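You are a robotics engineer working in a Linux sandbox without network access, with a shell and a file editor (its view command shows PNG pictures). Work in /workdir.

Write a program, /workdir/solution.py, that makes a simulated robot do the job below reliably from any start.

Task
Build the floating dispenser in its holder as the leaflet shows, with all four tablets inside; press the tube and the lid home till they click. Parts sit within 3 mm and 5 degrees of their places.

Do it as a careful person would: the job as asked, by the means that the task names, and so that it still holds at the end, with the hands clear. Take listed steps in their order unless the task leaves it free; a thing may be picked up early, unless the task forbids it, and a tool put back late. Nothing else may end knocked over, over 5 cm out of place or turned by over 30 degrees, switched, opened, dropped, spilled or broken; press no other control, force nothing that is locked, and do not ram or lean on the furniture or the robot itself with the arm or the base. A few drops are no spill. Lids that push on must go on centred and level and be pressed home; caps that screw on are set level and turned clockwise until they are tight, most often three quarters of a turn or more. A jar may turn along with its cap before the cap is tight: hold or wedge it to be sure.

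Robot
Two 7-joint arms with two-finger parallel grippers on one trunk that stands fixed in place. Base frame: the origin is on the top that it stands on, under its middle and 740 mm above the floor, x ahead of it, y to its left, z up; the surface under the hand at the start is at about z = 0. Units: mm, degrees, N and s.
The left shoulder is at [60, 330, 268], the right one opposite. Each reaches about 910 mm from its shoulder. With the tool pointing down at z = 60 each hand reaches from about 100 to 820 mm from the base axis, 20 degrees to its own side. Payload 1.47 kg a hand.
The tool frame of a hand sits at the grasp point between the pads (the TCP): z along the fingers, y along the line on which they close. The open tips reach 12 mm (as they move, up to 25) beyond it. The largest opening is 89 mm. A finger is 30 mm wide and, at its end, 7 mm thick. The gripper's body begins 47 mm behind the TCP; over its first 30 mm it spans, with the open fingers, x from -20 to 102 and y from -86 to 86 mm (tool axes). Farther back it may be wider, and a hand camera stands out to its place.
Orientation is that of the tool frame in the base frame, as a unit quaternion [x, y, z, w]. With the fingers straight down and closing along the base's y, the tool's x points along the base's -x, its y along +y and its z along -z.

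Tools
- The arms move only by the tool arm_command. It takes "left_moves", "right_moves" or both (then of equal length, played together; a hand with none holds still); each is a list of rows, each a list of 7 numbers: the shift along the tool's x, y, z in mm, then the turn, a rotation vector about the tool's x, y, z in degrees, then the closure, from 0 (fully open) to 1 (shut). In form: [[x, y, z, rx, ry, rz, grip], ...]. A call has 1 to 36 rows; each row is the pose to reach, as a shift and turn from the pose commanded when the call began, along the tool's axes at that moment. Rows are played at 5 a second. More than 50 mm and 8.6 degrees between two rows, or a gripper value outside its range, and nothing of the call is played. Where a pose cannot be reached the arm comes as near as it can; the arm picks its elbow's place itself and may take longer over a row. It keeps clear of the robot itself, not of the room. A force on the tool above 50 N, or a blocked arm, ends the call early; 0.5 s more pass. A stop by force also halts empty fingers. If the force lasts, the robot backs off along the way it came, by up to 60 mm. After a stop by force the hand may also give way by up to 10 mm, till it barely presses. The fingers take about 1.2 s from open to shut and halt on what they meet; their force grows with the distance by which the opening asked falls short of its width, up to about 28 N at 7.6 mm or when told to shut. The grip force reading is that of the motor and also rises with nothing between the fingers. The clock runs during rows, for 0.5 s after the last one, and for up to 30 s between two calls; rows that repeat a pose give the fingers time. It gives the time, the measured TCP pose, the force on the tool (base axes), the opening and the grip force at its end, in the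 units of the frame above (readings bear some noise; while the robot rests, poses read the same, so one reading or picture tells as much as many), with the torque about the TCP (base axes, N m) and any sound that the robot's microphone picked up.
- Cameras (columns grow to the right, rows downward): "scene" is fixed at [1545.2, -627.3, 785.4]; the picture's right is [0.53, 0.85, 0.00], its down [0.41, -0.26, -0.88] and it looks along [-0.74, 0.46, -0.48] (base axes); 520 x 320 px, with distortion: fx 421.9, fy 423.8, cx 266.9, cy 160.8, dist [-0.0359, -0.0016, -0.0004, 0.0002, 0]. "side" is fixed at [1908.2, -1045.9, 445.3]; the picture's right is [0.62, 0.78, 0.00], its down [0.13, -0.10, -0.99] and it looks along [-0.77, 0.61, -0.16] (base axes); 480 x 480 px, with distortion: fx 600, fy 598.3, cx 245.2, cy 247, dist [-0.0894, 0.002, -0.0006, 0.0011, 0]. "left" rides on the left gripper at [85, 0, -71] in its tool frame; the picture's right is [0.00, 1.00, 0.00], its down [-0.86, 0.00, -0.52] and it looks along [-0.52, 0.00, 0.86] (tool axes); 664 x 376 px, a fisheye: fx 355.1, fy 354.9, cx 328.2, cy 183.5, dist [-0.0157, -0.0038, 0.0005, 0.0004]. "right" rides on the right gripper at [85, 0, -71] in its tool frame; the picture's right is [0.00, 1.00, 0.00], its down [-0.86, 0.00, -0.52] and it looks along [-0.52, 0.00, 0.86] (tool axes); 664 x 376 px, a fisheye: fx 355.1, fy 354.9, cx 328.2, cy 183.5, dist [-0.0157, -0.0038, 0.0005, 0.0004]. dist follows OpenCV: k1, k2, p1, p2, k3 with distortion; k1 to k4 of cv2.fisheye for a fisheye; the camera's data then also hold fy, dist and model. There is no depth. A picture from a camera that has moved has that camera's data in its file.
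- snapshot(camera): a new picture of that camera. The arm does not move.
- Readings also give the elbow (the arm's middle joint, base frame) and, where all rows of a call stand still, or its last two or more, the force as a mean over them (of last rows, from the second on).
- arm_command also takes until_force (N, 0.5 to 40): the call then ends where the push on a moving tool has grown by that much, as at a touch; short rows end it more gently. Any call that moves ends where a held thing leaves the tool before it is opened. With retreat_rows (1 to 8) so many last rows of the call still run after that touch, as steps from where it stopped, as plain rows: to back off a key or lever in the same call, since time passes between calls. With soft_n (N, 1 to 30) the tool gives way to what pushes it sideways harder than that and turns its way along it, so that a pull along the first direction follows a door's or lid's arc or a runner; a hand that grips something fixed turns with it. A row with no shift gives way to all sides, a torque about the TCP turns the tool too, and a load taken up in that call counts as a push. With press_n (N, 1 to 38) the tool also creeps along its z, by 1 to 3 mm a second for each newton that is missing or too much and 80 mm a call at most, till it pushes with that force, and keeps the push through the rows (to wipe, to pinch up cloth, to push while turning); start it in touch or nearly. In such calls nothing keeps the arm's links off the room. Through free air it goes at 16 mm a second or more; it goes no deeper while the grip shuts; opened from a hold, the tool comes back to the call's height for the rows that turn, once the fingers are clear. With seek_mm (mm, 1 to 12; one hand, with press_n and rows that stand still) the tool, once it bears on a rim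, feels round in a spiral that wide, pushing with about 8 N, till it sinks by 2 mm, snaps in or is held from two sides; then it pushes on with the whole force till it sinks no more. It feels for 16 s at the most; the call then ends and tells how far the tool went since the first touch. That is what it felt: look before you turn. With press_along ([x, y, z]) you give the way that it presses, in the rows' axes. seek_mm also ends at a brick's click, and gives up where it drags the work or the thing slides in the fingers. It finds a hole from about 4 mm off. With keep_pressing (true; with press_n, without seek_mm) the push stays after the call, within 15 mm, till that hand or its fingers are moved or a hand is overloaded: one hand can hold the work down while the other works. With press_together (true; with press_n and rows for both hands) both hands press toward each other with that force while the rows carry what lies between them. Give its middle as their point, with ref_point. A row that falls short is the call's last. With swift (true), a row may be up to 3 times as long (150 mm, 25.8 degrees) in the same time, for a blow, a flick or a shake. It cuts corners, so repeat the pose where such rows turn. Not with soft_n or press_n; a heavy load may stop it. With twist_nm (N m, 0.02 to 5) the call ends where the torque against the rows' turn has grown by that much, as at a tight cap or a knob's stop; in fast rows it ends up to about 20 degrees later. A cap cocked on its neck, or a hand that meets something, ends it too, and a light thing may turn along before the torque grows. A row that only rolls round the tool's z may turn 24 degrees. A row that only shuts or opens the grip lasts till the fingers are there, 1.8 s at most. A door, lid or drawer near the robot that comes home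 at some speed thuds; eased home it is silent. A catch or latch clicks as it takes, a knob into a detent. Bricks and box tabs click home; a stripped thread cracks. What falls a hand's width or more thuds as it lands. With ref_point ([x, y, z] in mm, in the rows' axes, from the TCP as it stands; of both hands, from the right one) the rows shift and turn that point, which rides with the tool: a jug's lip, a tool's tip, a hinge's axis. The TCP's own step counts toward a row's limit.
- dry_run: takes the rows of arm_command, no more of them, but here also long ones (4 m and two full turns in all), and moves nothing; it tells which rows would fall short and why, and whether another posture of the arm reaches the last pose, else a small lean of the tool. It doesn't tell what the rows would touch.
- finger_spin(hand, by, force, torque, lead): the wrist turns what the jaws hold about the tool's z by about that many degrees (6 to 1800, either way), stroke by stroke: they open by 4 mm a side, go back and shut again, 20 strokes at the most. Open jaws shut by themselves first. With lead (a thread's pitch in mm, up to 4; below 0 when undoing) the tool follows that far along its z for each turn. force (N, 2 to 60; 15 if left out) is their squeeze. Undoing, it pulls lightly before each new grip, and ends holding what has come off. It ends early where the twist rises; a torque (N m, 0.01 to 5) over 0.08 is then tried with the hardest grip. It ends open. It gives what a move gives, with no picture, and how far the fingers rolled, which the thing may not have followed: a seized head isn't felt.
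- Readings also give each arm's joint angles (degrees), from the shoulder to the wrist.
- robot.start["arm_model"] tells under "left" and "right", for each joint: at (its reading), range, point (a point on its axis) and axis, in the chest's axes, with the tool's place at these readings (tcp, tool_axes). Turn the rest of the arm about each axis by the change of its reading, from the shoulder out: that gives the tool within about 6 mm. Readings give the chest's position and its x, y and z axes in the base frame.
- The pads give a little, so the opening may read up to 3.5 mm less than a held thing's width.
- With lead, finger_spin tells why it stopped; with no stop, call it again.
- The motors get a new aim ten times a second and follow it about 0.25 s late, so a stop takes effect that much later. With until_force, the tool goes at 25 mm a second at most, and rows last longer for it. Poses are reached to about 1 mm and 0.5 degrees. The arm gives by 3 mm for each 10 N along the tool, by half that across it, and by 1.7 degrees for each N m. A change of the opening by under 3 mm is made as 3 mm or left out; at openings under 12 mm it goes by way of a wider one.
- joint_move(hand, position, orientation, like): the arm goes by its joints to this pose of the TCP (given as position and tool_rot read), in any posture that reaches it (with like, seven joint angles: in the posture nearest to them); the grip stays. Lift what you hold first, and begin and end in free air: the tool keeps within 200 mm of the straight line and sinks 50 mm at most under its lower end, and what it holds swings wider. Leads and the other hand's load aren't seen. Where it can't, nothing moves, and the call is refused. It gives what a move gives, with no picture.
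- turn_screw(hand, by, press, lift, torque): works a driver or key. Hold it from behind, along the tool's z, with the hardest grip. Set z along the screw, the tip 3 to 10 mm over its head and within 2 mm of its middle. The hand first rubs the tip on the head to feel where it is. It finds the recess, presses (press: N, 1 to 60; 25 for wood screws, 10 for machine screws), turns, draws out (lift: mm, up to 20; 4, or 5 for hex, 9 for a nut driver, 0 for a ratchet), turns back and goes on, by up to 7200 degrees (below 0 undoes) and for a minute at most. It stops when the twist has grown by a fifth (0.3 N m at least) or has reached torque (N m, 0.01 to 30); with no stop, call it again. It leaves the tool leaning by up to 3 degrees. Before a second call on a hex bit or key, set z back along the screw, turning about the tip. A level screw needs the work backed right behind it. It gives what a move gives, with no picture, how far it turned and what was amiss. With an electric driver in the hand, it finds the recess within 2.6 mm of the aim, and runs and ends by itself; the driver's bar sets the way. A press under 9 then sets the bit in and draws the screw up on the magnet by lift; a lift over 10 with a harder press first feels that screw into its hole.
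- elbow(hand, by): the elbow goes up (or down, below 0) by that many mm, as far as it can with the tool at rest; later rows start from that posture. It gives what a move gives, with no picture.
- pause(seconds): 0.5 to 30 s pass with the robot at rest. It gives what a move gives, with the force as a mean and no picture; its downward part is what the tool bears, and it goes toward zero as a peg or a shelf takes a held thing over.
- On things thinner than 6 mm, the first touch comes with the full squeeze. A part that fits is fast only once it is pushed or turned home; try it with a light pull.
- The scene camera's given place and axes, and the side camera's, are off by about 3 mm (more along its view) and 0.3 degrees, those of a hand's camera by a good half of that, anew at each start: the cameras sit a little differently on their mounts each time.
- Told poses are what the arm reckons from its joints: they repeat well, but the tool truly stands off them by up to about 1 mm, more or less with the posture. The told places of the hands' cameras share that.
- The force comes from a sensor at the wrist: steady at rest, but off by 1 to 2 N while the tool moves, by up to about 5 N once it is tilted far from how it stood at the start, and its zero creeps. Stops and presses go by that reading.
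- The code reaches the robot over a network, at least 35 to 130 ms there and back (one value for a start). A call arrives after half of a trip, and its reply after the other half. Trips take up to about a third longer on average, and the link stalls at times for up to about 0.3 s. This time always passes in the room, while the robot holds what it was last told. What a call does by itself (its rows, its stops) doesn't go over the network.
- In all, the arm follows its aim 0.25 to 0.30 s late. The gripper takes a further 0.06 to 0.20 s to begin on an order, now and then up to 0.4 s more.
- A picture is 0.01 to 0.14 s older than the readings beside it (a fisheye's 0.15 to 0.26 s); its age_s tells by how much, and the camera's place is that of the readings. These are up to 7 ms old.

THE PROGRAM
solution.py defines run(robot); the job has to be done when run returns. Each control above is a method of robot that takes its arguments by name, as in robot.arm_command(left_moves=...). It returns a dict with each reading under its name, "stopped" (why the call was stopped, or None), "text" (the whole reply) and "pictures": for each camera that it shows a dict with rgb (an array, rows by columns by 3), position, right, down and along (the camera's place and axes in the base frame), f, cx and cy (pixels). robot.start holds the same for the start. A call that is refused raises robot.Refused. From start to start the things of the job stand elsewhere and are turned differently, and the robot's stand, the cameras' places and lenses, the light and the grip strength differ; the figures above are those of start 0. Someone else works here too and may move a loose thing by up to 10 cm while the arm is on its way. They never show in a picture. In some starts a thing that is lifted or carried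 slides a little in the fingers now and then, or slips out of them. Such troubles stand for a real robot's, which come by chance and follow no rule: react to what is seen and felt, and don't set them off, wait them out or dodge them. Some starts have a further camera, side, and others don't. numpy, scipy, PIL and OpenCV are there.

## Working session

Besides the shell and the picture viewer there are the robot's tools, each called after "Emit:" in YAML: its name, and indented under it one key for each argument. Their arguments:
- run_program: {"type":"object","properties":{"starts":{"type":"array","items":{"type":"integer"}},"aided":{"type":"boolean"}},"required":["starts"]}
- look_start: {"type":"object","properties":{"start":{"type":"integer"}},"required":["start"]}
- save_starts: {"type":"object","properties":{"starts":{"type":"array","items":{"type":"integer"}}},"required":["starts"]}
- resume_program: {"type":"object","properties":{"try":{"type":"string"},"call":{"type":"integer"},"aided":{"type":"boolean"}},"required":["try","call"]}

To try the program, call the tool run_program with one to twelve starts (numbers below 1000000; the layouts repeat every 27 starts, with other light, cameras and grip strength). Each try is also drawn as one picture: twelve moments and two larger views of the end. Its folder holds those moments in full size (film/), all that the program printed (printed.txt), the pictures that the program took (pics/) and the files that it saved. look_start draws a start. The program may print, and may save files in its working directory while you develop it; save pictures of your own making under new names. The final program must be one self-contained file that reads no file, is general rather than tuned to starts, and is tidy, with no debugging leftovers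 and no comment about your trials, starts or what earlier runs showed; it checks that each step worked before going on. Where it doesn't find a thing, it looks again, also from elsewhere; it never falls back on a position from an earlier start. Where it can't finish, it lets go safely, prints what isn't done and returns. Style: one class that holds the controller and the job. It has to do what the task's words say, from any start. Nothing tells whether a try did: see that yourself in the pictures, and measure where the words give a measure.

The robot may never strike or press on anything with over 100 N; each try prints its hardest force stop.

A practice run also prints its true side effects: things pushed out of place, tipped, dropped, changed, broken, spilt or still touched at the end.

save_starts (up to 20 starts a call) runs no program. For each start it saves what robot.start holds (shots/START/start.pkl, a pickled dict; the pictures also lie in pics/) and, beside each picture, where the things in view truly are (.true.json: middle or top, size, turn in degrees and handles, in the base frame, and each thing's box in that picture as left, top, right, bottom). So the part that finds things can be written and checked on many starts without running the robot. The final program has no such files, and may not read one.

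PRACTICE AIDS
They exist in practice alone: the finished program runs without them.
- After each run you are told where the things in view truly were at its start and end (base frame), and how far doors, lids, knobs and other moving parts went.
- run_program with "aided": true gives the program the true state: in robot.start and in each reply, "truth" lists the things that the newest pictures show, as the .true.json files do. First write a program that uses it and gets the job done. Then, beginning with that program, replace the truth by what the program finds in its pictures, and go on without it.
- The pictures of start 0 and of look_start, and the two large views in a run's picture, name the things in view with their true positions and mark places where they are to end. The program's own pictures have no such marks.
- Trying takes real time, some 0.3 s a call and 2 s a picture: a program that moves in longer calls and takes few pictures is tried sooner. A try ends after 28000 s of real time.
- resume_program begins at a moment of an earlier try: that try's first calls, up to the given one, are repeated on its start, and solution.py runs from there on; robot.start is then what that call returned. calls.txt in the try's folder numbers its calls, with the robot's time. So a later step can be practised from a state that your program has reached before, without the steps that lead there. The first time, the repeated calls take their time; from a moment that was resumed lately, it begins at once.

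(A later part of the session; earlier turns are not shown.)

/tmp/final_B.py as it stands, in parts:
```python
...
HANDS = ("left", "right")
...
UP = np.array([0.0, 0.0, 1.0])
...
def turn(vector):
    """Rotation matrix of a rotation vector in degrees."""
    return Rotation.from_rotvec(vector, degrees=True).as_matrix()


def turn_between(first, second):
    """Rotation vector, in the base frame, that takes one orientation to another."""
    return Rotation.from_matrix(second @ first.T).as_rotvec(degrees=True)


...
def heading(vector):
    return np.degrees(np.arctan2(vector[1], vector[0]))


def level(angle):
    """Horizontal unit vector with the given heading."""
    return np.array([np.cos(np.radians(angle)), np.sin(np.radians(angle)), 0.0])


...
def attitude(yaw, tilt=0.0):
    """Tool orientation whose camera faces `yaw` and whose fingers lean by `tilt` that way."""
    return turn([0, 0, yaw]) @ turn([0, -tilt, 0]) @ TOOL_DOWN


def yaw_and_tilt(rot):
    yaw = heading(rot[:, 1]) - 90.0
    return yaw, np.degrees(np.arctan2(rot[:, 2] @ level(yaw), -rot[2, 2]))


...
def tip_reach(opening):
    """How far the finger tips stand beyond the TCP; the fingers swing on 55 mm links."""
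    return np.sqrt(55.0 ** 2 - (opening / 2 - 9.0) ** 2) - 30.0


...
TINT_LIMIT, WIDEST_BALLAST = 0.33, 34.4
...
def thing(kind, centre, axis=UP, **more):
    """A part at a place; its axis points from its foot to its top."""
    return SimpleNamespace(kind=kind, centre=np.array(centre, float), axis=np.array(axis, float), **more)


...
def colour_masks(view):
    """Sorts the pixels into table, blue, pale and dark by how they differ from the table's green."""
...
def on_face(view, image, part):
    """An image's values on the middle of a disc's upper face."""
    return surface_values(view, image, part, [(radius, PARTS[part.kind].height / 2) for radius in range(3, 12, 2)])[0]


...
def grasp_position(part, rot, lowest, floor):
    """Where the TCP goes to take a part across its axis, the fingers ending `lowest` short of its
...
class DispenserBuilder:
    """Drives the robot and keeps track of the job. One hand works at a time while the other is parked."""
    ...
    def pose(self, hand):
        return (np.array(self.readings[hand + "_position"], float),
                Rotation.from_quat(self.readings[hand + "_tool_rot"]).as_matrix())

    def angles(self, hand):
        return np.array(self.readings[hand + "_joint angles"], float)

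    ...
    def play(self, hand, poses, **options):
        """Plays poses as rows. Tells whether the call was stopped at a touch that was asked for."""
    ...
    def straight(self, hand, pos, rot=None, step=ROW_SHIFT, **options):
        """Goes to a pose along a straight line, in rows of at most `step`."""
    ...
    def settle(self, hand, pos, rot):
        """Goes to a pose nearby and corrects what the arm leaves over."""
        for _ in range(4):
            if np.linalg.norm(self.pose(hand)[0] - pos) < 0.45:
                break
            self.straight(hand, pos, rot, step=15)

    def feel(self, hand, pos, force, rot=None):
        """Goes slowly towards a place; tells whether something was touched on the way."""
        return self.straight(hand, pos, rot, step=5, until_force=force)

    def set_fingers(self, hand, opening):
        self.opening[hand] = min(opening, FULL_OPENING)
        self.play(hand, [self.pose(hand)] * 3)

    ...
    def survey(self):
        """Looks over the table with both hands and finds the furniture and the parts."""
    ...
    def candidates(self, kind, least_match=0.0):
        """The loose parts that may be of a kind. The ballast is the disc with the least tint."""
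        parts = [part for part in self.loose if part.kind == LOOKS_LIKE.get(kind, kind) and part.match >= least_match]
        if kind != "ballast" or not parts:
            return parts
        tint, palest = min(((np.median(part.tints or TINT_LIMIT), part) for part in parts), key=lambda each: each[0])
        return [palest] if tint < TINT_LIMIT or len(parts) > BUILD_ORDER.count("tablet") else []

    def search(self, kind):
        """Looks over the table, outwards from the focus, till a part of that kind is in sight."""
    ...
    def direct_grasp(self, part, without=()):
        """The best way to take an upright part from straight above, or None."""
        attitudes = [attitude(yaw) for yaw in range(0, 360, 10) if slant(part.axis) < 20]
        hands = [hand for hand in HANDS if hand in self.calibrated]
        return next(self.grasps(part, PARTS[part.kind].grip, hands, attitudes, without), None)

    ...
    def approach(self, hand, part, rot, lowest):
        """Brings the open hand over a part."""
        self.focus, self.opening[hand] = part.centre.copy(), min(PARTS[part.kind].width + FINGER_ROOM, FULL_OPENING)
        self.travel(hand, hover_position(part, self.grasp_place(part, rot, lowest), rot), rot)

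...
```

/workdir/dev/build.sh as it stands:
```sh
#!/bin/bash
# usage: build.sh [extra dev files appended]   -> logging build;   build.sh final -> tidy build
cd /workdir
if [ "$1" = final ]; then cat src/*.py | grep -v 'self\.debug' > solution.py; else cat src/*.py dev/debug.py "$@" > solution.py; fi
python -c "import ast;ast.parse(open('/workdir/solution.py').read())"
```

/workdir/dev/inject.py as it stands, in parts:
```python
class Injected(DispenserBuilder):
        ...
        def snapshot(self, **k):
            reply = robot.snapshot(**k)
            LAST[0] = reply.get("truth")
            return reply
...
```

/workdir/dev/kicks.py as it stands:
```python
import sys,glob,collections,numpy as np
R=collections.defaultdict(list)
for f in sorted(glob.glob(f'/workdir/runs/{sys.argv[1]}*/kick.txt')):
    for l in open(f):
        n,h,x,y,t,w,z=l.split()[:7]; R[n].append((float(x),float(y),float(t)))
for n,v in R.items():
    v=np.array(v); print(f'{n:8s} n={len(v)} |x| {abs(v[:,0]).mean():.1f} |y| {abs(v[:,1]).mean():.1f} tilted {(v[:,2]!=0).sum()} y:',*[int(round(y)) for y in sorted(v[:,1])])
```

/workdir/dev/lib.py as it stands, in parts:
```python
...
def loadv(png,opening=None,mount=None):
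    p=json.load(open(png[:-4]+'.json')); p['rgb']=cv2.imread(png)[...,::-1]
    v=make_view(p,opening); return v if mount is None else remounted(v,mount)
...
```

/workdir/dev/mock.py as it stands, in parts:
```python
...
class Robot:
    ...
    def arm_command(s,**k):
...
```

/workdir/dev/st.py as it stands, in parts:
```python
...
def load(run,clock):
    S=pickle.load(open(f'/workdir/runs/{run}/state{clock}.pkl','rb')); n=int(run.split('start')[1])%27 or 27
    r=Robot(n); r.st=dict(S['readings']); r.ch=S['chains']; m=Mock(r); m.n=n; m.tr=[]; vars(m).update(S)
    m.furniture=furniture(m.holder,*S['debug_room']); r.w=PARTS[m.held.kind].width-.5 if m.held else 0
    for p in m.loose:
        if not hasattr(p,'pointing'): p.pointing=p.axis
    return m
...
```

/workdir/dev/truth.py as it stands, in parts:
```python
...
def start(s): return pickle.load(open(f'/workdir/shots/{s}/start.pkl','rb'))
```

```bash
cd /workdir && python dev/kicks.py 053; python dev/kicks.py 054; head -24 runs/054_start7/kick.txt; head -15 runs/053_start7/kick.txt
```

```text
usual    n=24 |x| 2.3 |y| 3.4 tilted 0 y: -14 -13 -10 -7 -4 -1 -1 0 0 0 0 0 0 0 0 0 0 0 0 0 1 3 11 12
high     n=24 |x| 2.2 |y| 4.1 tilted 0 y: -14 -14 -10 -8 -7 -5 -2 -1 -1 -1 0 0 0 0 0 0 0 0 0 1 2 7 10 14
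deep     n=24 |x| 1.3 |y| 2.7 tilted 0 y: -5 -3 -2 -1 -1 -1 -1 0 0 0 0 0 0 0 0 0 0 0 1 4 5 12 13 15
ease     n=24 |x| 1.2 |y| 3.4 tilted 0 y: -9 -3 -2 -1 0 0 0 0 0 0 0 0 0 0 0 1 2 7 7 8 8 10 10 13
tilt     n=24 |x| 5.1 |y| 3.8 tilted 0 y: -11 -7 -6 -5 -5 -4 -4 -4 -3 -2 -1 -1 0 0 0 0 2 2 3 4 4 5 8 9
a355     n=14 |x| 1.3 |y| 3.0 tilted 0 y: -14 -8 -8 -7 -1 -1 0 0 0 0 0 0 1 1
b360     n=14 |x| 1.0 |y| 3.0 tilted 0 y: -17 -1 -1 0 0 0 0 0 0 1 1 2 9 9
c365     n=14 |x| 1.3 |y| 5.7 tilted 0 y: -11 -9 -8 -1 0 0 0 0 0 7 8 9 11 15
d370     n=14 |x| 0.9 |y| 3.3 tilted 0 y: -12 -7 -5 0 0 0 0 0 0 1 3 4 5 8
e360deep n=14 |x| 1.9 |y| 3.7 tilted 0 y: -8 -2 -2 -1 -1 0 0 0 0 1 1 8 10 17
f365deep n=13 |x| 1.0 |y| 3.6 tilted 0 y: -17 -12 -8 -8 0 0 0 0 0 0 0 0 1
a355 right -0.9 0.5 0 35.5 32.0 35.1/0.0 44.5/0.1
b360 right 0.0 0.0 0 35.1 33.0 36.3/0.1 44.5/0.1
c365 right 0.0 0.0 0 35.5 34.0 36.3/0.0 44.5/0.0
d370 right 0.5 0.9 0 35.1 32.0 37.1/0.0 44.5/0.1
e360deep right 0.9 -0.5 0 35.1 34.0 36.3/0.1 44.5/0.1
f365deep right -1.4 -8.4 0 35.1 33.0 36.3/0.1 44.5/0.0
a355 right 0.5 0.9 0 35.1 33.0 35.1/0.1 44.5/0.0
b360 right -0.5 -0.9 0 35.1 33.0 36.3/0.1 44.5/0.1
c365 right 0.0 0.0 0 35.5 32.0 36.3/0.0 44.5/0.1
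d370 right 0.0 0.0 0 35.1 33.0 37.1/0.0 44.5/0.1
e360deep right 2.4 10.2 0 35.1 33.0 36.3/0.2 44.5/0.0
f365deep right 0.0 0.0 0 35.1 34.0 36.3/0.0 44.5/0.0
a355 right 0.4 -1.4 0 35.1 32.0 35.1/0.0 44.5/0.0
b360 right 0.0 0.0 0 35.1 33.0 36.3/0.0 44.5/0.2
c365 right -0.5 -0.9 0 35.1 34.0 36.3/0.1 44.5/0.1
d370 right 0.0 0.0 0 35.1 33.0 37.1/0.0 44.5/0.1
e360deep right 2.8 16.9 0 35.1 33.0 36.3/0.0 44.5/0.0
f365deep right 0.5 0.9 0 35.5 32.0 36.3/0.0 44.5/0.1
a355 right 0.5 0.9 0 35.1 34.0 35.1/0.1 44.1/0.1
b360 right 0.1 2.2 0 35.1 33.0 35.9/0.0 44.5/0.0
c365 right -0.4 15.3 0 35.1 33.0 36.3/0.1 44.5/0.0
d370 right -1.6 3.2 0 35.1 34.0 37.1/0.0 44.5/0.0
e360deep right 5.3 -0.8 0 35.1 33.0 36.3/0.1 44.5/0.1
f365deep right 0.0 0.0 0 35.1 33.0 36.3/0.0 44.5/0.0
usual right 0.6 -13.0 0 35.5 33.0
high right 0.0 0.0 0 35.1 33.0
deep right -0.5 -0.9 0 35.5 34.0
ease right 1.4 8.4 0 35.1 33.0
tilt right 1.7 -1.0 0 35.1 34.0
usual right 0.0 0.0 0 35.5 32.0
high right 1.9 1.2 0 35.1 34.0
deep right -0.5 -0.9 0 35.1 33.0
ease right 0.0 0.0 0 35.1 32.0
tilt right 4.6 2.0 0 35.1 34.0
usual right -0.3 -4.5 0 35.5 33.0
high right 2.1 -10.4 0 35.1 33.0
deep right 0.8 5.3 0 35.1 33.0
ease right 2.4 10.2 0 35.1 33.0
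tilt right 10.3 -0.2 0 35.1 33.0
```

```bash
cd /workdir && cat > dev/kick3.py <<'EOF'


class Kick(DispenserBuilder):
    def note(self, text):
        pass

    def where(self, hand, near):
        truth = self.robot.snapshot(camera=hand)["truth"]
        found = [t for t in truth if "biofilm" in t["name"]]
        best = min(found, key=lambda t: np.linalg.norm(np.array(t["centre"]) - near))
        return np.array(best["centre"], float), best["tilt"]

    def rows(self, hand, rows, **options):
        self.readings = self.robot.arm_command(**{hand + "_moves": [[*r[:6], 1 - r[6] / 89] for r in rows]}, **options)
        self.opening[hand] = rows[-1][6]

    def trial(self):
        self.survey()
        self.calibrated = set(HANDS)
        out = open("kick.txt", "w")
        count = 0
        for part in sorted(self.candidates("tablet"), key=lambda p: -min(np.linalg.norm(p.centre - o.centre) for o in self.loose if o is not p)):
            grasp = self.direct_grasp(part)
            if grasp is None or np.median(part.tints or [0]) < TINT_LIMIT or count >= DROPS:
                continue
            _, hand, rot0 = grasp
            self.approach(hand, part, rot0, 7.0)
            home, tilt = self.where(hand, part.centre)
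            now = home
            self.straight(hand, np.array([*home[:2], 75.0]))
            while count < DROPS and tilt in (0, 180) and np.linalg.norm(now - home) < 28:
                name = list(STYLES)[count % len(STYLES)]
                style = dict(dict(grip=7.0, calls=[[[0, 0, 0, 0, 0, 0, 44.0]] * 3], shut=0.0, lean=0.0, options={}, x=0.0), **STYLES[name])
                count += 1
                rot = rot0 @ turn([0, style["lean"], 0])
                pos = grasp_position(thing("tablet", [*now[:2], 8.0]), rot, style["grip"], 1.0) + rot0[:, 0] * (style["x"] + self.chance.uniform(-1, 1))
                self.opening[hand] = 56.0
                self.straight(hand, pos + 25 * UP, rot)
                self.play(hand, [(pos + 5 * UP, rot), (pos, rot), (pos, rot)])
                self.set_fingers(hand, style["shut"])
                width = self.width(hand)
                if width < 30:
                    self.set_fingers(hand, 56.0)
                    continue
                top = pos + (home - now) * [1, 1, 0] + HEIGHT * UP
                self.play(hand, [(pos + HEIGHT * UP, rot), (top, rot), (top, rot)])
                before = home
                seen = []
                for call in style["calls"]:
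                    self.rows(hand, call, **style["options"])
                    seen.append(f"{self.width(hand)}/{self.readings[hand + '_grasp_force']}")
                self.opening[hand] = 56.0
                self.straight(hand, top + 20 * UP, rot)
                now, tilt = self.where(hand, home)
                shift = (now - before) @ rot0
                print(name, hand, *shift[:2].round(1), tilt, width, round(before[2], 1), *seen, file=out, flush=True)
            self.set_fingers(hand, 56.0)
            self.straight(hand, self.pose(hand)[0] + 60 * UP, rot0)
        print(count)


def run(robot):
    Kick(robot).trial()
EOF
cat > /tmp/cfgk.py <<'EOF'

DROPS, HEIGHT = 72, 25.0
_R = lambda w, x=0, y=0, z=0, rz=0: [x, y, z, 0, 0, rz, w]
STYLES = dict(wide=dict(calls=[[_R(89)] * 2]),
              swift=dict(calls=[[_R(70, z=-0.5)] * 4], options=dict(swift=True)),
              shallow=dict(grip=12.0),
              ramp=dict(calls=[[_R(30)] * 3, [_R(w, z=-0.1 * k) for k, w in enumerate(np.linspace(31, 41, 30).tolist())]]),
              lean=dict(lean=20.0, grip=4.0),
              full=dict(grip=1.5))
EOF
bash dev/build.sh /tmp/cfgk.py dev/kick3.py
```

```text
(no output)
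```

Emit:
run_program:
  starts: [7,224]
  aided: true

```text
start 7: the program crashed; ended at 389 s after 294 calls; force stops 0; side effects: none; picture: runs/073_start7/film.png
truly, at the start (base frame, mm): flow sleeve middle [478.0, 115.0, 29.0], turned 83.0 degrees; ballast weight middle [286.0, -80.0, 7.0], turned -10.0 degrees; biofilm tablet middle [738.0, -78.0, 8.0], turned 157.0 degrees; biofilm tablet middle [364.0, -22.0, 8.0], turned 163.0 degrees; biofilm tablet middle [400.0, -200.0, 8.0], turned 113.0 degrees; biofilm tablet middle [673.0, 33.0, 8.0], turned 80.0 degrees; float middle [268.0, 158.0, 19.0], turned 56.0 degrees; tablet tube middle [595.0, -194.0, 27.0], turned 150.0 degrees; dispenser lid middle [623.0, 113.0, 9.0], turned 33.0 degrees; leaflet middle [592.0, 342.0, 133.0], turned 1.0 degrees
truly, at the end (base frame, mm): flow sleeve middle [478.0, 115.0, 29.0], turned 83.0 degrees; ballast weight middle [286.0, -80.0, 7.0], turned -10.0 degrees; biofilm tablet middle [738.0, -78.0, 8.0], turned 157.0 degrees; biofilm tablet middle [364.0, -22.0, 8.0], turned 163.0 degrees; biofilm tablet middle [398.0, -205.0, 8.0], turned -176.0 degrees; biofilm tablet middle [673.0, 33.0, 8.0], turned 80.0 degrees; float middle [268.0, 158.0, 19.0], turned 56.0 degrees; tablet tube middle [595.0, -194.0, 27.0], turned 150.0 degrees; dispenser lid middle [623.0, 113.0, 9.0], turned 33.0 degrees; leaflet middle [592.0, 342.0, 133.0], turned 1.0 degrees
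Traceback (most recent call last):
  File "solution.py", line 2306, in run
    Kick(robot).trial()
    ~~~~~~~~~~~~~~~~~^^
  File "solution.py", line 2289, in trial
    self.play(hand, [(pos + HEIGHT * UP, rot), (top, rot), (top, rot)])
    ~~~~~~~~~^^^^^^^^^^^^^^^^^^^^^^^^^^^^^^^^^^^^^^^^^^^^^^^^^^^^^^^^^^
  File "solution.py", line 2226, in _watched
    return _play(self, hand, poses, **options)
  File "solution.py", line 1235, in play
    raise Setback(stopped) if stopped else HeldUp("the arm fell short")
<run_path>.Setback: stopped in row 3 (right hand): the held thing left the tool; the commanded pose is now the measured one

start 224: the program ran to its end; ended at 498 s after 308 calls; force stops 0; side effects: none; picture: runs/073_start224/film.png
truly, at the start (base frame, mm): flow sleeve middle [278.0, 209.0, 29.0], turned -65.0 degrees; ballast weight middle [206.0, 128.0, 7.0], turned 165.0 degrees; biofilm tablet middle [196.0, 207.0, 8.0], turned 28.0 degrees; biofilm tablet middle [467.0, -17.0, 8.0], turned -26.0 degrees; biofilm tablet middle [443.0, 49.0, 8.0], turned -128.0 degrees; biofilm tablet middle [381.0, -183.0, 8.0], turned 157.0 degrees; float middle [231.0, 374.0, 19.0], turned 173.0 degrees; tablet tube middle [170.0, -56.0, 27.0], turned -146.0 degrees; dispenser lid middle [370.0, 203.0, 9.0], turned 17.0 degrees; leaflet middle [639.0, 16.0, 133.0], turned -87.0 degrees
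truly, at the end (base frame, mm): flow sleeve middle [278.0, 209.0, 29.0], turned -65.0 degrees; ballast weight middle [206.0, 128.0, 7.0], turned 165.0 degrees; biofilm tablet middle [196.0, 207.0, 8.0], turned 28.0 degrees; biofilm tablet middle [467.0, -17.0, 8.0], turned -26.0 degrees; biofilm tablet middle [443.0, 49.0, 8.0], turned -128.0 degrees; biofilm tablet middle [418.0, -270.0, 8.0], turned 162.0 degrees; float middle [231.0, 374.0, 19.0], turned 173.0 degrees; tablet tube middle [170.0, -56.0, 27.0], turned -146.0 degrees; dispenser lid middle [370.0, 203.0, 9.0], turned 17.0 degrees; leaflet middle [639.0, 16.0, 133.0], turned -87.0 degrees
72
```

```bash
cd /workdir; python dev/kicks.py 073; head -12 runs/073_start7/kick.txt
```

```text
wide     n=7 |x| 0.7 |y| 0.9 tilted 0 y: 0 0 0 0 0 2 3
swift    n=7 |x| 1.8 |y| 2.5 tilted 0 y: -1 0 0 0 3 6 6
shallow  n=6 |x| 1.3 |y| 5.2 tilted 0 y: -12 -8 -5 -2 0 3
ramp     n=6 |x| 1.2 |y| 3.3 tilted 0 y: -17 -1 0 0 0 1
lean     n=6 |x| 1.9 |y| 1.4 tilted 0 y: -7 0 0 0 0 1
full     n=6 |x| 2.5 |y| 3.9 tilted 0 y: -8 0 0 0 1 15
wide right 0.0 0.0 0 35.5 8.0 88.5/0.0
swift right 8.7 3.1 0 35.1 8.0 70.6/0.0
shallow right -0.1 -2.2 0 35.1 8.0 44.1/0.0
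ramp right -0.5 -0.9 0 35.5 8.0 35.5/25.5 41.0/0.1
lean right 5.4 -6.6 0 35.1 8.0 44.5/0.1
full right 0.9 -0.5 0 35.9 8.0 43.7/0.0
wide right 0.1 2.2 0 35.9 8.0 88.9/0.0
swift right 1.3 6.2 0 35.9 8.0 69.4/0.0
shallow right -1.6 3.2 0 35.5 8.0 44.1/0.1
ramp right 0.5 0.9 0 35.9 8.0 35.9/26.0 38.6/0.1
lean right -1.7 1.0 0 35.9 8.0 44.5/0.0
full right 0.0 0.0 0 35.9 8.0 43.7/0.1
```

```bash
cd /workdir && wc -l runs/073*/kick.txt; cat runs/073_start224/kick.txt | head; tail -5 runs/073_start7/kick.txt; tail -20 runs/073_start224/calls.txt
```

```text
   0 runs/073_start224/kick.txt
  38 runs/073_start7/kick.txt
  38 total
ramp right -0.9 0.5 0 35.1 8.0 35.1/25.7 41.0/0.1
lean right 3.6 0.2 0 35.1 8.0 44.5/0.0
full right 4.9 -7.5 0 35.1 8.0 44.5/0.1
wide right 0.9 -0.5 0 35.1 8.0 88.9/0.1
swift right 0.4 -1.4 0 35.1 8.0 70.6/0.0
289 467.3 s arm_command
290 469.5 s arm_command
291 470.6 s arm_command
292 471.8 s arm_command
293 473.8 s arm_command
294 476.0 s arm_command
295 476.9 s arm_command
296 478.1 s arm_command
297 480.1 s arm_command
298 482.3 s arm_command
299 483.7 s arm_command
300 484.9 s arm_command
301 487.0 s arm_command
302 489.0 s arm_command
303 490.4 s arm_command
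304 491.6 s arm_command
305 493.6 s arm_command
306 495.5 s arm_command
307 496.7 s arm_command
308 497.9 s arm_command
```

```bash
cd /workdir && python - <<'EOF'
s=open('dev/kick3.py').read()
s=s.replace("""                    self.set_fingers(hand, 56.0)
                    continue
""","""                    self.set_fingers(hand, 56.0)
                    self.straight(hand, pos + 60 * UP, rot)
                    now, tilt = self.where(hand, home)
                    continue
""")
s=s.replace("""                self.play(hand, [(pos + HEIGHT * UP, rot), (top, rot), (top, rot)])
""","""                try:
                    self.play(hand, [(pos + HEIGHT * UP, rot), (top, rot), (top, rot)])
                except Setback:
                    self.set_fingers(hand, 56.0)
                    self.straight(hand, pos + 60 * UP, rot)
                    now, tilt = self.where(hand, home)
                    continue
""")
open('dev/kick3.py','w').write(s)
EOF
cat > /tmp/cfgk.py <<'EOF'

DROPS, HEIGHT = 80, 25.0
_R = lambda w, x=0, y=0, z=0, rz=0: [x, y, z, 0, 0, rz, w]
STYLES = dict(wide=dict(calls=[[_R(89)] * 2]), usual={}, wide2=dict(calls=[[_R(89)] * 2]),
              mid=dict(calls=[[_R(60)] * 3]))
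EOF
bash dev/build.sh /tmp/cfgk.py dev/kick3.py
```

```text
(no output)
```

Emit:
run_program:
  starts: [23,233]
  aided: true

```text
start 23: the program ran to its end; ended at 681 s after 580 calls; force stops 0; side effects: none; picture: runs/074_start23/film.png
truly, at the start (base frame, mm): flow sleeve middle [165.0, 233.0, 29.0], turned 49.0 degrees; ballast weight middle [371.0, 218.0, 7.0], turned -26.0 degrees; biofilm tablet middle [232.0, 16.0, 8.0], turned -107.0 degrees; biofilm tablet middle [300.0, -269.0, 8.0], turned 22.0 degrees; biofilm tablet middle [244.0, 150.0, 8.0], turned -152.0 degrees; biofilm tablet middle [366.0, -199.0, 8.0], turned 47.0 degrees; float middle [437.0, 383.0, 19.0], turned -152.0 degrees; tablet tube middle [259.0, 359.0, 27.0], turned -70.0 degrees; dispenser lid middle [464.0, -211.0, 9.0], turned 30.0 degrees; leaflet middle [688.0, -66.0, 133.0], turned -86.0 degrees
truly, at the end (base frame, mm): flow sleeve middle [165.0, 233.0, 29.0], turned 49.0 degrees; ballast weight middle [371.0, 218.0, 7.0], turned -26.0 degrees; biofilm tablet middle [232.0, 16.0, 8.0], turned -87.0 degrees; biofilm tablet middle [300.0, -269.0, 8.0], turned 22.0 degrees; biofilm tablet middle [244.0, 150.0, 8.0], turned -152.0 degrees; biofilm tablet middle [366.0, -199.0, 8.0], turned 47.0 degrees; float middle [437.0, 383.0, 19.0], turned -152.0 degrees; tablet tube middle [259.0, 359.0, 27.0], turned -70.0 degrees; dispenser lid middle [464.0, -211.0, 9.0], turned 30.0 degrees
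80

start 233: the program ran to its end; ended at 730 s after 580 calls; force stops 0; side effects: none; picture: runs/074_start233/film.png
truly, at the start (base frame, mm): flow sleeve middle [629.0, -6.0, 29.0], turned -115.0 degrees; ballast weight middle [493.0, -167.0, 7.0], turned 121.0 degrees; biofilm tablet middle [686.0, -189.0, 8.0], turned -55.0 degrees; biofilm tablet middle [436.0, -81.0, 8.0], turned -7.0 degrees; biofilm tablet middle [549.0, 13.0, 8.0], turned -81.0 degrees; biofilm tablet middle [547.0, 95.0, 8.0], turned 24.0 degrees; float middle [176.0, 24.0, 19.0], turned -22.0 degrees; tablet tube middle [352.0, 141.0, 27.0], turned 56.0 degrees; dispenser lid middle [485.0, 191.0, 9.0], turned -75.0 degrees; leaflet middle [506.0, 366.0, 133.0], turned 7.0 degrees
truly, at the end (base frame, mm): flow sleeve middle [629.0, -6.0, 29.0], turned -115.0 degrees; ballast weight middle [493.0, -167.0, 7.0], turned 121.0 degrees; biofilm tablet middle [687.0, -189.0, 8.0], turned -49.0 degrees; biofilm tablet middle [436.0, -81.0, 8.0], turned -7.0 degrees; biofilm tablet middle [549.0, 13.0, 8.0], turned -81.0 degrees; biofilm tablet middle [547.0, 95.0, 8.0], turned 24.0 degrees; float middle [176.0, 24.0, 19.0], turned -22.0 degrees; tablet tube middle [352.0, 141.0, 27.0], turned 56.0 degrees; dispenser lid middle [485.0, 191.0, 9.0], turned -75.0 degrees; leaflet middle [506.0, 366.0, 133.0], turned 7.0 degrees
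80
```

```bash
cd /workdir; python dev/kicks.py 074
```

```text
wide     n=40 |x| 1.9 |y| 3.1 tilted 0 y: -11 -9 -8 -4 -3 -3 -2 -2 -1 -1 -1 -1 -1 -1 0 0 0 0 0 0 0 0 0 0 0 1 1 1 1 1 1 1 2 4 5 8 10 11 15 17
usual    n=40 |x| 1.6 |y| 2.2 tilted 0 y: -12 -8 -6 -1 -1 -1 -1 -1 -1 0 0 0 0 0 0 0 0 0 0 0 0 0 0 0 0 0 0 0 0 0 0 0 0 1 2 7 8 8 14 15
wide2    n=40 |x| 1.1 |y| 2.6 tilted 0 y: -14 -9 -5 -4 -2 -1 -1 -1 -1 -1 -1 -1 -1 0 0 0 0 0 0 0 0 0 0 0 0 0 0 0 1 1 1 1 1 1 2 4 6 11 17 18
mid      n=40 |x| 1.7 |y| 3.2 tilted 0 y: -18 -13 -12 -8 -4 -3 -2 -2 -1 -1 -1 0 0 0 0 0 0 0 0 0 0 0 0 0 0 1 1 1 1 1 1 2 2 2 4 4 5 9 10 17
```

```bash
cd /workdir; cat > dev/jog.py <<'EOF'


def run(robot):
    b = DispenserBuilder.__new__(DispenserBuilder)
    b.robot, b.readings, b.held, b.clicked, b.barred, b.furniture = robot, robot.start, None, False, [], None
    hand = HAND
    b.opening = {hand: 70.0}
    b.mounts = {hand: np.zeros(6)}
    pos, rot = b.pose(hand)
    yaw, tilt = yaw_and_tilt(rot)
    rot = attitude(yaw)

    def show(tag):
        truth = robot.snapshot(camera=hand)["truth"]
        print(tag, [(t["name"][:7], *[int(v) for v in t["centre"]], t["tilt"]) for t in truth if np.hypot(*(np.array(t["centre"][:2]) - AXIS)) < 20 and t["name"][:4] != "ball"])
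        return truth

    truth = show("before")
    grip = np.array([*AXIS, 155.5 - DEPTH + tip_reach(44.4)])
    b.straight(hand, grip + 60 * UP, rot)
    for count, lift in enumerate(LIFTS):
        b.straight(hand, grip, rot, step=15)
        b.settle(hand, grip, rot)
        b.set_fingers(hand, 0.0)
        b.straight(hand, grip + lift * UP, rot, step=8)
        force = b.readings[hand + "_wrist_force"]
        b.set_fingers(hand, 54.0)
        heard = b.readings["text"].partition("heard:")[2][:10]
        b.opening[hand] = 70.0
        b.straight(hand, grip + 45 * UP, rot)
        b.straight(hand, grip + 60 * UP - 70 * rot[:, 0], rot)
        truth = show(f"{lift} {force[2]} {heard!r}")
        b.straight(hand, grip + 45 * UP, rot)
EOF
cat > /tmp/cfgj.py <<'EOF'

HAND, AXIS, DEPTH, LIFTS = "right", np.array([330.0, -50.0]), 25.0, [8, 8, 15, 15, 15, 15, 18, 18]
EOF
bash dev/build.sh /tmp/cfgj.py dev/jog.py
```

```text
(no output)
```

Emit:
resume_program:
  try: "072_start237"
  call: 235
  aided: true

```text
start 237: the program ran to its end; ended at 474 s after 79 calls; force stops 0; side effects: none; picture: runs/075_start237/film.png
truly, at the start (base frame, mm): flow sleeve middle [255.0, 309.0, 29.0], turned 168.0 degrees; ballast weight middle [464.0, 62.0, 7.0], turned -160.0 degrees; biofilm tablet middle [447.0, -51.0, 8.0], turned 35.0 degrees; biofilm tablet middle [159.0, -43.0, 8.0], turned 28.0 degrees; biofilm tablet middle [472.0, -236.0, 8.0], turned -105.0 degrees; biofilm tablet middle [309.0, -138.0, 8.0], turned -59.0 degrees; float middle [470.0, 305.0, 19.0], turned 138.0 degrees; tablet tube middle [175.0, -218.0, 27.0], turned -141.0 degrees; dispenser lid middle [395.0, -173.0, 9.0], turned -176.0 degrees; leaflet middle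 [669.0, -172.0, 133.0], turned -85.0 degrees
truly, at the end (base frame, mm): flow sleeve middle [329.0, -50.0, 41.0], turned 49.0 degrees; ballast weight middle [329.0, -51.0, 23.0], turned -173.0 degrees; biofilm tablet middle [329.0, -50.0, 68.0], turned -24.0 degrees; biofilm tablet middle [159.0, -43.0, 8.0], turned 28.0 degrees; biofilm tablet middle [330.0, -49.0, 42.0], turned -67.0 degrees; biofilm tablet middle [309.0, -138.0, 8.0], turned -59.0 degrees; float middle [470.0, 305.0, 19.0], turned 138.0 degrees; tablet tube middle [329.0, -50.0, 93.0], turned 109.0 degrees; dispenser lid middle [395.0, -173.0, 9.0], turned -176.0 degrees; leaflet middle [669.0, -172.0, 133.0], turned -85.0 degrees
before [('flow sl', 330, -50, 41, 0), ('biofilm', 330, -50, 68, 90), ('biofilm', 330, -49, 42, 0), ('tablet ', 330, -50, 93, 0)]
8 -2.7 '' [('flow sl', 329, -50, 41, 0), ('biofilm', 329, -51, 68, 90), ('biofilm', 329, -50, 42, 0), ('tablet ', 329, -50, 93, 0)]
8 -2.5 '' [('flow sl', 329, -49, 41, 0), ('biofilm', 329, -51, 68, 93), ('biofilm', 328, -49, 42, 0), ('tablet ', 329, -49, 93, 0)]
15 -2.3 '' [('flow sl', 330, -50, 41, 0), ('biofilm', 330, -49, 68, 90), ('biofilm', 329, -50, 42, 0), ('tablet ', 330, -50, 93, 0)]
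15 -2.2 '' [('flow sl', 330, -50, 41, 0), ('biofilm', 330, -49, 68, 90), ('biofilm', 329, -51, 42, 0), ('tablet ', 330, -50, 93, 0)]
15 -2.2 '' [('flow sl', 331, -50, 41, 0), ('biofilm', 331, -50, 68, 90), ('biofilm', 330, -49, 42, 0), ('tablet ', 331, -50, 93, 0)]
15 -2.3 '' [('flow sl', 331, -49, 41, 0), ('biofilm', 330, -49, 68, 90), ('biofilm', 330, -49, 42, 0), ('tablet ', 331, -49, 93, 0)]
18 -1.9 '' [('flow sl', 330, -51, 41, 0), ('biofilm', 329, -52, 68, 90), ('biofilm', 328, -50, 42, 0), ('tablet ', 330, -51, 93, 0)]
18 -1.3 '' [('flow sl', 329, -50, 41, 0), ('biofilm', 329, -50, 68, 90), ('biofilm', 330, -49, 42, 0), ('tablet ', 329, -50, 93, 0)]
```

```bash
cd /workdir && python - <<'EOF'
exec(open('/workdir/dev/lib.py').read())
import json
for n in ('264','272'):
    p=json.load(open(f'runs/072_start237/pics/{n}_right.json')); print(n,heading(p['right']))
v=loadv('runs/072_start237/pics/272_right.png',88.7)
light=colour_masks(v)['light']
t=thing('tablet',[330,-50,70])
g=np.dstack([ndimage.gaussian_filter(light,1.5,order=o) for o in((0,1),(1,0))]).astype(np.float32)
s=on_face(v,g,t); w,e=np.linalg.eigh(s.T@s); print(w,heading(e[:,-1]@v.rot[:2]))
EOF
cat > dev/jog.py <<'EOF'


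def run(robot):
    b = DispenserBuilder.__new__(DispenserBuilder)
    b.robot, b.readings, b.held, b.clicked, b.barred, b.furniture = robot, robot.start, None, False, [], None
    hand = HAND
    b.opening = {hand: 70.0}
    b.mounts = {hand: np.zeros(6)}
    pos, rot = b.pose(hand)
    yaw0, tilt = yaw_and_tilt(rot)
    rot = attitude(yaw0)

    def show(tag):
        truth = robot.snapshot(camera=hand)["truth"]
        mine = [t for t in truth if np.hypot(*(np.array(t["centre"][:2]) - AXIS)) < 20 and t["name"][:4] in ("biof", "flow")]
        print(tag, [(t["name"][:4], *[int(v) for v in t["centre"]], t["tilt"], int(t["yaw"])) for t in mine])
        return mine

    truth = show("before")
    grip = np.array([*AXIS, 155.5 - DEPTH + tip_reach(44.4)])
    rot = attitude(yaw0 + ((WAY - 90 + YAW - yaw0) + 90) % 180 - 90)
    b.straight(hand, grip + 60 * UP, rot)
    way = level(WAY)
    across = np.cross(UP, way)
    for name, options, steps in RECIPES:
        b.straight(hand, grip, rot, step=15)
        b.settle(hand, grip, rot)
        b.set_fingers(hand, 0.0)
        top = grip + 45 * UP
        b.straight(hand, top, rot, step=15)
        poses = [(top + shift * way + rise * UP, turn(angle * across) @ rot) for shift, rise, angle in steps] + [(top, rot)] * 2
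        clock = b.readings["clock"]
        pos, now = b.pose(hand)
        rows = [[*(place - pos) @ now, *turn_between(now, facing) @ now, 1.0] for place, facing in poses]
        b.readings = robot.arm_command(**{hand + "_moves": np.array(rows).tolist()}, **options)
        info = f"{b.readings['clock'] - clock:.1f}s/{len(rows)} {b.readings['stopped']} {b.readings['text'].partition('heard:')[2][:10]!r}"
        b.settle(hand, grip + 30 * UP, rot)
        b.feel(hand, grip - 4 * UP, 5.0)
        info += f" {(b.pose(hand)[0] - grip).round(1)}"
        b.set_fingers(hand, 54.0)
        b.opening[hand] = 70.0
        b.straight(hand, grip + 45 * UP, rot)
        b.straight(hand, grip + 60 * UP - 70 * rot[:, 0], rot)
        truth = show(f"{name} {info}")
        if all(t["tilt"] in (0, 180) for t in truth):
            break
        b.straight(hand, grip + 45 * UP, rot)
EOF
```

```text
264 44.667783816407905
272 29.990037235185515
[0.06 0.45] -121.87796179389441
```

```bash
cd /workdir && cat > /tmp/cfgj.py <<'EOF'

HAND, AXIS, DEPTH, WAY, YAW = "right", np.array([330.0, -50.0]), 40.0, 57.0, 0.0
_SW = dict(swift=True)
RECIPES = [("shake30", _SW, [(30, 0, 0), (-30, 0, 0)] * 6),
           ("shake60", _SW, [(30, 0, 0), (-60, 0, 0)] + [(60, 0, 0), (-60, 0, 0)] * 5),
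           ("rock24", _SW, [(0, 0, a) for a in [24, 24, 0, -24, -24, 0] * 5]),
           ("rock45", _SW, [(0, 0, a) for a in [22, 45, 45, 22, 0, -22, -45, -45, -22, 0] * 3]),
           ]
EOF
bash dev/build.sh /tmp/cfgj.py dev/jog.py
```

```text
(no output)
```

Emit:
resume_program:
  try: "072_start237"
  call: 235
  aided: true

```text
start 237: the program ran to its end; ended at 475 s after 62 calls; force stops 0; side effects: none; picture: runs/076_start237/film.png
truly, at the start (base frame, mm): flow sleeve middle [255.0, 309.0, 29.0], turned 168.0 degrees; ballast weight middle [464.0, 62.0, 7.0], turned -160.0 degrees; biofilm tablet middle [447.0, -51.0, 8.0], turned 35.0 degrees; biofilm tablet middle [159.0, -43.0, 8.0], turned 28.0 degrees; biofilm tablet middle [472.0, -236.0, 8.0], turned -105.0 degrees; biofilm tablet middle [309.0, -138.0, 8.0], turned -59.0 degrees; float middle [470.0, 305.0, 19.0], turned 138.0 degrees; tablet tube middle [175.0, -218.0, 27.0], turned -141.0 degrees; dispenser lid middle [395.0, -173.0, 9.0], turned -176.0 degrees; leaflet middle [669.0, -172.0, 133.0], turned -85.0 degrees
truly, at the end (base frame, mm): flow sleeve middle [329.0, -49.0, 41.0], turned 51.0 degrees; biofilm tablet middle [329.0, -51.0, 68.0], turned -25.0 degrees; biofilm tablet middle [159.0, -43.0, 8.0], turned 28.0 degrees; biofilm tablet middle [309.0, -138.0, 8.0], turned -59.0 degrees; float middle [470.0, 305.0, 19.0], turned 138.0 degrees; tablet tube middle [329.0, -49.0, 93.0], turned 111.0 degrees; dispenser lid middle [395.0, -173.0, 9.0], turned -176.0 degrees; leaflet middle [669.0, -172.0, 133.0], turned -85.0 degrees
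before [('flow', 330, -50, 41, 0, 49), ('biof', 330, -50, 68, 90, -35), ('biof', 330, -49, 42, 0, -63)]
shake30 3.4s/14 None '' [0.2 0.2 0.1] [('flow', 330, -49, 41, 0, 50), ('biof', 329, -50, 68, 90, -28), ('biof', 330, -50, 42, 0, -59)]
shake60 3.4s/14 None '' [0.5 0.2 0.7] [('flow', 330, -49, 41, 0, 50), ('biof', 329, -51, 68, 90, -26), ('biof', 329, -50, 42, 0, -59)]
rock24 7.1s/32 None '' [ 0.4 -0.7  1.2] [('flow', 329, -50, 41, 0, 51), ('biof', 329, -51, 68, 90, -24), ('biof', 329, -50, 42, 0, -55)]
rock45 8.4s/32 None '' [ 0.2 -0.4  0.9] [('flow', 329, -49, 41, 0, 51), ('biof', 329, -51, 68, 90, -25), ('biof', 329, -50, 42, 0, -48)]
```

```bash
cd /workdir; python - <<'EOF'
import pickle
s=pickle.load(open('shots/0/start.pkl','rb')) if __import__('os').path.exists('shots/0/start.pkl') else None
print(s['arm_model']['right']['range'] if s else None)
EOF
cat > dev/drum.py <<'EOF'


def run(robot):
    b = DispenserBuilder.__new__(DispenserBuilder)
    b.robot, b.readings, b.held, b.clicked, b.barred, b.furniture = robot, robot.start, None, False, [], None
    hand = HAND
    b.opening = {hand: 70.0}
    b.mounts = {hand: np.zeros(6)}
    pos, rot = b.pose(hand)
    yaw0, tilt = yaw_and_tilt(rot)
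    rot = attitude(yaw0)

    def show(tag):
        truth = robot.snapshot(camera=hand)["truth"]
        mine = [t for t in truth if t["centre"][2] > 30 and t["name"][:4] in ("biof", "flow")]
        print(tag, [(t["name"][:4], *[int(v) for v in t["centre"]], t["tilt"], int(t["yaw"])) for t in mine])
        return mine

    truth = show("before")
    grip = np.array([*AXIS, 155.5 - DEPTH + tip_reach(44.4)])
    b.straight(hand, grip + 60 * UP, rot)
    print(b.angles(hand))
    across = np.cross(UP, level(WAY))
    for name, lean, rolls, step in RECIPES:
        b.straight(hand, grip, rot, step=15)
        b.settle(hand, grip, rot)
        b.set_fingers(hand, 0.0)
        top = grip + 60 * UP
        b.straight(hand, top, rot, step=15)
        there, leaning = top + OUT * level(WAY) + 30 * UP, turn(-lean * across) @ rot
        b.straight(hand, there, leaning)
        show(f"  leaning {b.angles(hand)}")
        base, now = b.angles(hand)[6], 0.0
        for roll in [*(each - base for each in rolls), 0.0]:
            count = int(np.ceil(abs(roll - now) / step))
            rows = [[0, 0, 0, 0, 0, float((roll - now) * k / count), 1.0] for k in range(1, count + 1)]
            b.readings = robot.arm_command(**{hand + "_moves": rows})
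            now = roll
            show(f"  roll {b.angles(hand)[6]} {b.readings['stopped']}")
        b.straight(hand, top, rot)
        show("  upright")
        b.settle(hand, grip + 30 * UP, rot)
        b.feel(hand, grip - 4 * UP, 5.0)
        info = f" {(b.pose(hand)[0] - grip).round(1)}"
        if b.pose(hand)[0][2] > grip[2] + 8:
            print("blocked", info)
            return
        b.set_fingers(hand, 54.0)
        b.opening[hand] = 70.0
        b.straight(hand, grip + 45 * UP, rot)
        b.straight(hand, grip + 60 * UP - 70 * rot[:, 0], rot)
        truth = show(f"{name} {info}")
        if all(t["tilt"] in (0, 180) for t in truth):
            break
        b.straight(hand, grip + 45 * UP, rot)
EOF
cat > /tmp/cfgj.py <<'EOF'

HAND, AXIS, DEPTH, WAY, OUT = "right", np.array([330.0, -50.0]), 45.0, 46.0, 110.0
RECIPES = [("drum45", 45, [160, -160, 160, -160], 20), ("drum62", 62, [160, -160, 160, -160], 20), ("drum78", 78, [160, -160, 160, -160], 20)]
EOF
bash dev/build.sh /tmp/cfgj.py dev/drum.py
```

```text
[[-175.0, 175.0], [-116.0, 118.0], [-175.0, 175.0], [-3.0, 181.0], [-175.0, 175.0], [-95.0, 178.0], [-175.0, 175.0]]
```

Emit:
resume_program:
  try: "072_start237"
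  call: 235
  aided: true

```text
start 237: the program ran to its end; ended at 506 s after 87 calls; force stops 0; side effects: none; picture: runs/077_start237/film.png
truly, at the start (base frame, mm): flow sleeve middle [255.0, 309.0, 29.0], turned 168.0 degrees; ballast weight middle [464.0, 62.0, 7.0], turned -160.0 degrees; biofilm tablet middle [447.0, -51.0, 8.0], turned 35.0 degrees; biofilm tablet middle [159.0, -43.0, 8.0], turned 28.0 degrees; biofilm tablet middle [472.0, -236.0, 8.0], turned -105.0 degrees; biofilm tablet middle [309.0, -138.0, 8.0], turned -59.0 degrees; float middle [470.0, 305.0, 19.0], turned 138.0 degrees; tablet tube middle [175.0, -218.0, 27.0], turned -141.0 degrees; dispenser lid middle [395.0, -173.0, 9.0], turned -176.0 degrees; leaflet middle [669.0, -172.0, 133.0], turned -85.0 degrees
truly, at the end (base frame, mm): flow sleeve middle [330.0, -50.0, 41.0], turned 48.0 degrees; biofilm tablet middle [328.0, -52.0, 68.0], turned -46.0 degrees; biofilm tablet middle [159.0, -43.0, 8.0], turned 28.0 degrees; biofilm tablet middle [309.0, -138.0, 8.0], turned -59.0 degrees; float middle [470.0, 305.0, 19.0], turned 138.0 degrees; tablet tube middle [330.0, -50.0, 93.0], turned 109.0 degrees; dispenser lid middle [395.0, -173.0, 9.0], turned -176.0 degrees; leaflet middle [669.0, -172.0, 133.0], turned -85.0 degrees
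before [('flow', 330, -50, 41, 0, 49), ('biof', 330, -50, 68, 90, -35), ('biof', 330, -49, 42, 0, -63)]
[ 32.4 -13.6  13.1 136.6   3.4  56.6 -76.5]
  leaning [ 41.7 -10.4   7.6 151.6  15.7  -5.7 -86.2] [('flow', 452, 76, 156, 44, 50), ('biof', 438, 61, 175, 47, 30)]
  roll 109.6 None [('flow', 454, 76, 156, 45, 155), ('biof', 438, 63, 174, 105, 50)]
  roll -131.0 None [('flow', 452, 77, 156, 45, 126), ('biof', 440, 62, 175, 82, 43)]
  roll 111.1 None [('flow', 453, 75, 157, 45, 155), ('biof', 438, 63, 176, 102, 49)]
  roll -129.0 None [('flow', 452, 76, 157, 44, 126), ('biof', 440, 62, 176, 82, 43)]
  roll -81.1 None [('flow', 451, 78, 158, 45, 50), ('biof', 438, 63, 176, 46, 31)]
  upright [('flow', 329, -50, 102, 1, 49), ('biof', 328, -51, 129, 91, -42)]
drum45  [0.1 0.1 0.2] [('flow', 331, -49, 41, 0, 48), ('biof', 330, -50, 68, 90, -40), ('biof', 331, -50, 42, 0, -63)]
  leaning [ 57.3  -1.2 -10.6 159.3   1.8 -39.9 -75.3] [('flow', 464, 88, 179, 62, 52), ('biof', 447, 70, 191, 28, 33)]
  roll 160.1 None [('flow', 464, 88, 179, 62, 156), ('biof', 446, 72, 191, 114, 51)]
  roll -159.1 None [('flow', 464, 88, 179, 62, 135), ('biof', 447, 70, 191, 94, 47)]
  roll 160.4 None [('flow', 465, 87, 179, 62, 156), ('biof', 446, 71, 191, 114, 51)]
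  roll -159.1 None [('flow', 464, 88, 179, 62, 135), ('biof', 447, 71, 191, 95, 47)]
  roll -74.0 None [('flow', 464, 89, 180, 62, 52), ('biof', 447, 71, 191, 28, 34)]
  upright [('flow', 331, -49, 102, 0, 49), ('biof', 330, -50, 129, 90, -38)]
drum62  [-0.2  0.6  0.6] [('flow', 330, -49, 41, 0, 49), ('biof', 329, -50, 68, 90, -40), ('biof', 329, -49, 42, 0, -49)]
  leaning [ 42.2  16.2   4.1 158.4   0.6 -72.5 -75.3] [('flow', 470, 95, 205, 78, 56), ('biof', 452, 75, 209, 13, 34)]
  roll 143.3 None [('flow', 471, 95, 206, 79, 144), ('biof', 451, 77, 210, 116, 51)]
  roll -156.8 None [('flow', 470, 94, 206, 78, 135), ('biof', 451, 76, 211, 94, 46)]
  roll 144.1 None [('flow', 471, 94, 206, 79, 144), ('biof', 451, 76, 211, 116, 51)]
  roll -156.4 None [('flow', 470, 94, 206, 79, 135), ('biof', 451, 75, 211, 94, 46)]
  roll -75.4 None [('flow', 470, 95, 206, 78, 57), ('biof', 452, 75, 210, 13, 35)]
  upright [('flow', 329, -49, 101, 0, 48), ('biof', 328, -51, 128, 90, -46)]
drum78  [-0.5 -0.7  0.4] [('flow', 330, -50, 41, 0, 48), ('biof', 328, -52, 68, 90, -46), ('biof', 328, -51, 42, 0, -51)]
```

```bash
cd /workdir; python - <<'EOF'
import glob,re,collections
C=collections.Counter(); bad=[]
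for f in sorted(glob.glob('runs/*/log.txt')):
    first={}
    for l in open(f):
        m=re.search(r'inspect \w+ tube .*\] [\d.]+ tablet (\d+) (\d+) True (\S+) \[.*\] (True|False)',l)
        if m: first.setdefault(int(m[1])-3,(m[4],m[3],m[2]))
    for k,v in first.items():
        C[k,v[0]]+=1
        if v[0]=='False': bad.append((f.split('/')[1],k,v[1]))
print(sorted(C.items())); print(bad)
print(len([f for f in glob.glob('runs/*/printed.txt') if 'Done: the' in open(f).read()]))
EOF
```

```text
[((1, 'False'), 1), ((1, 'True'), 68), ((2, 'False'), 2), ((2, 'True'), 67), ((3, 'False'), 2), ((3, 'True'), 67), ((4, 'False'), 3), ((4, 'True'), 63)]
[('066_start15', 2, '-1.2'), ('066_start15', 3, '18.05'), ('066_start15', 4, '19.8'), ('066_start16', 2, '-13.2'), ('066_start16', 3, '15.3'), ('066_start16', 4, '19.55'), ('066_start22', 1, '4.8'), ('070_start15', 4, '29.3')]
162
```

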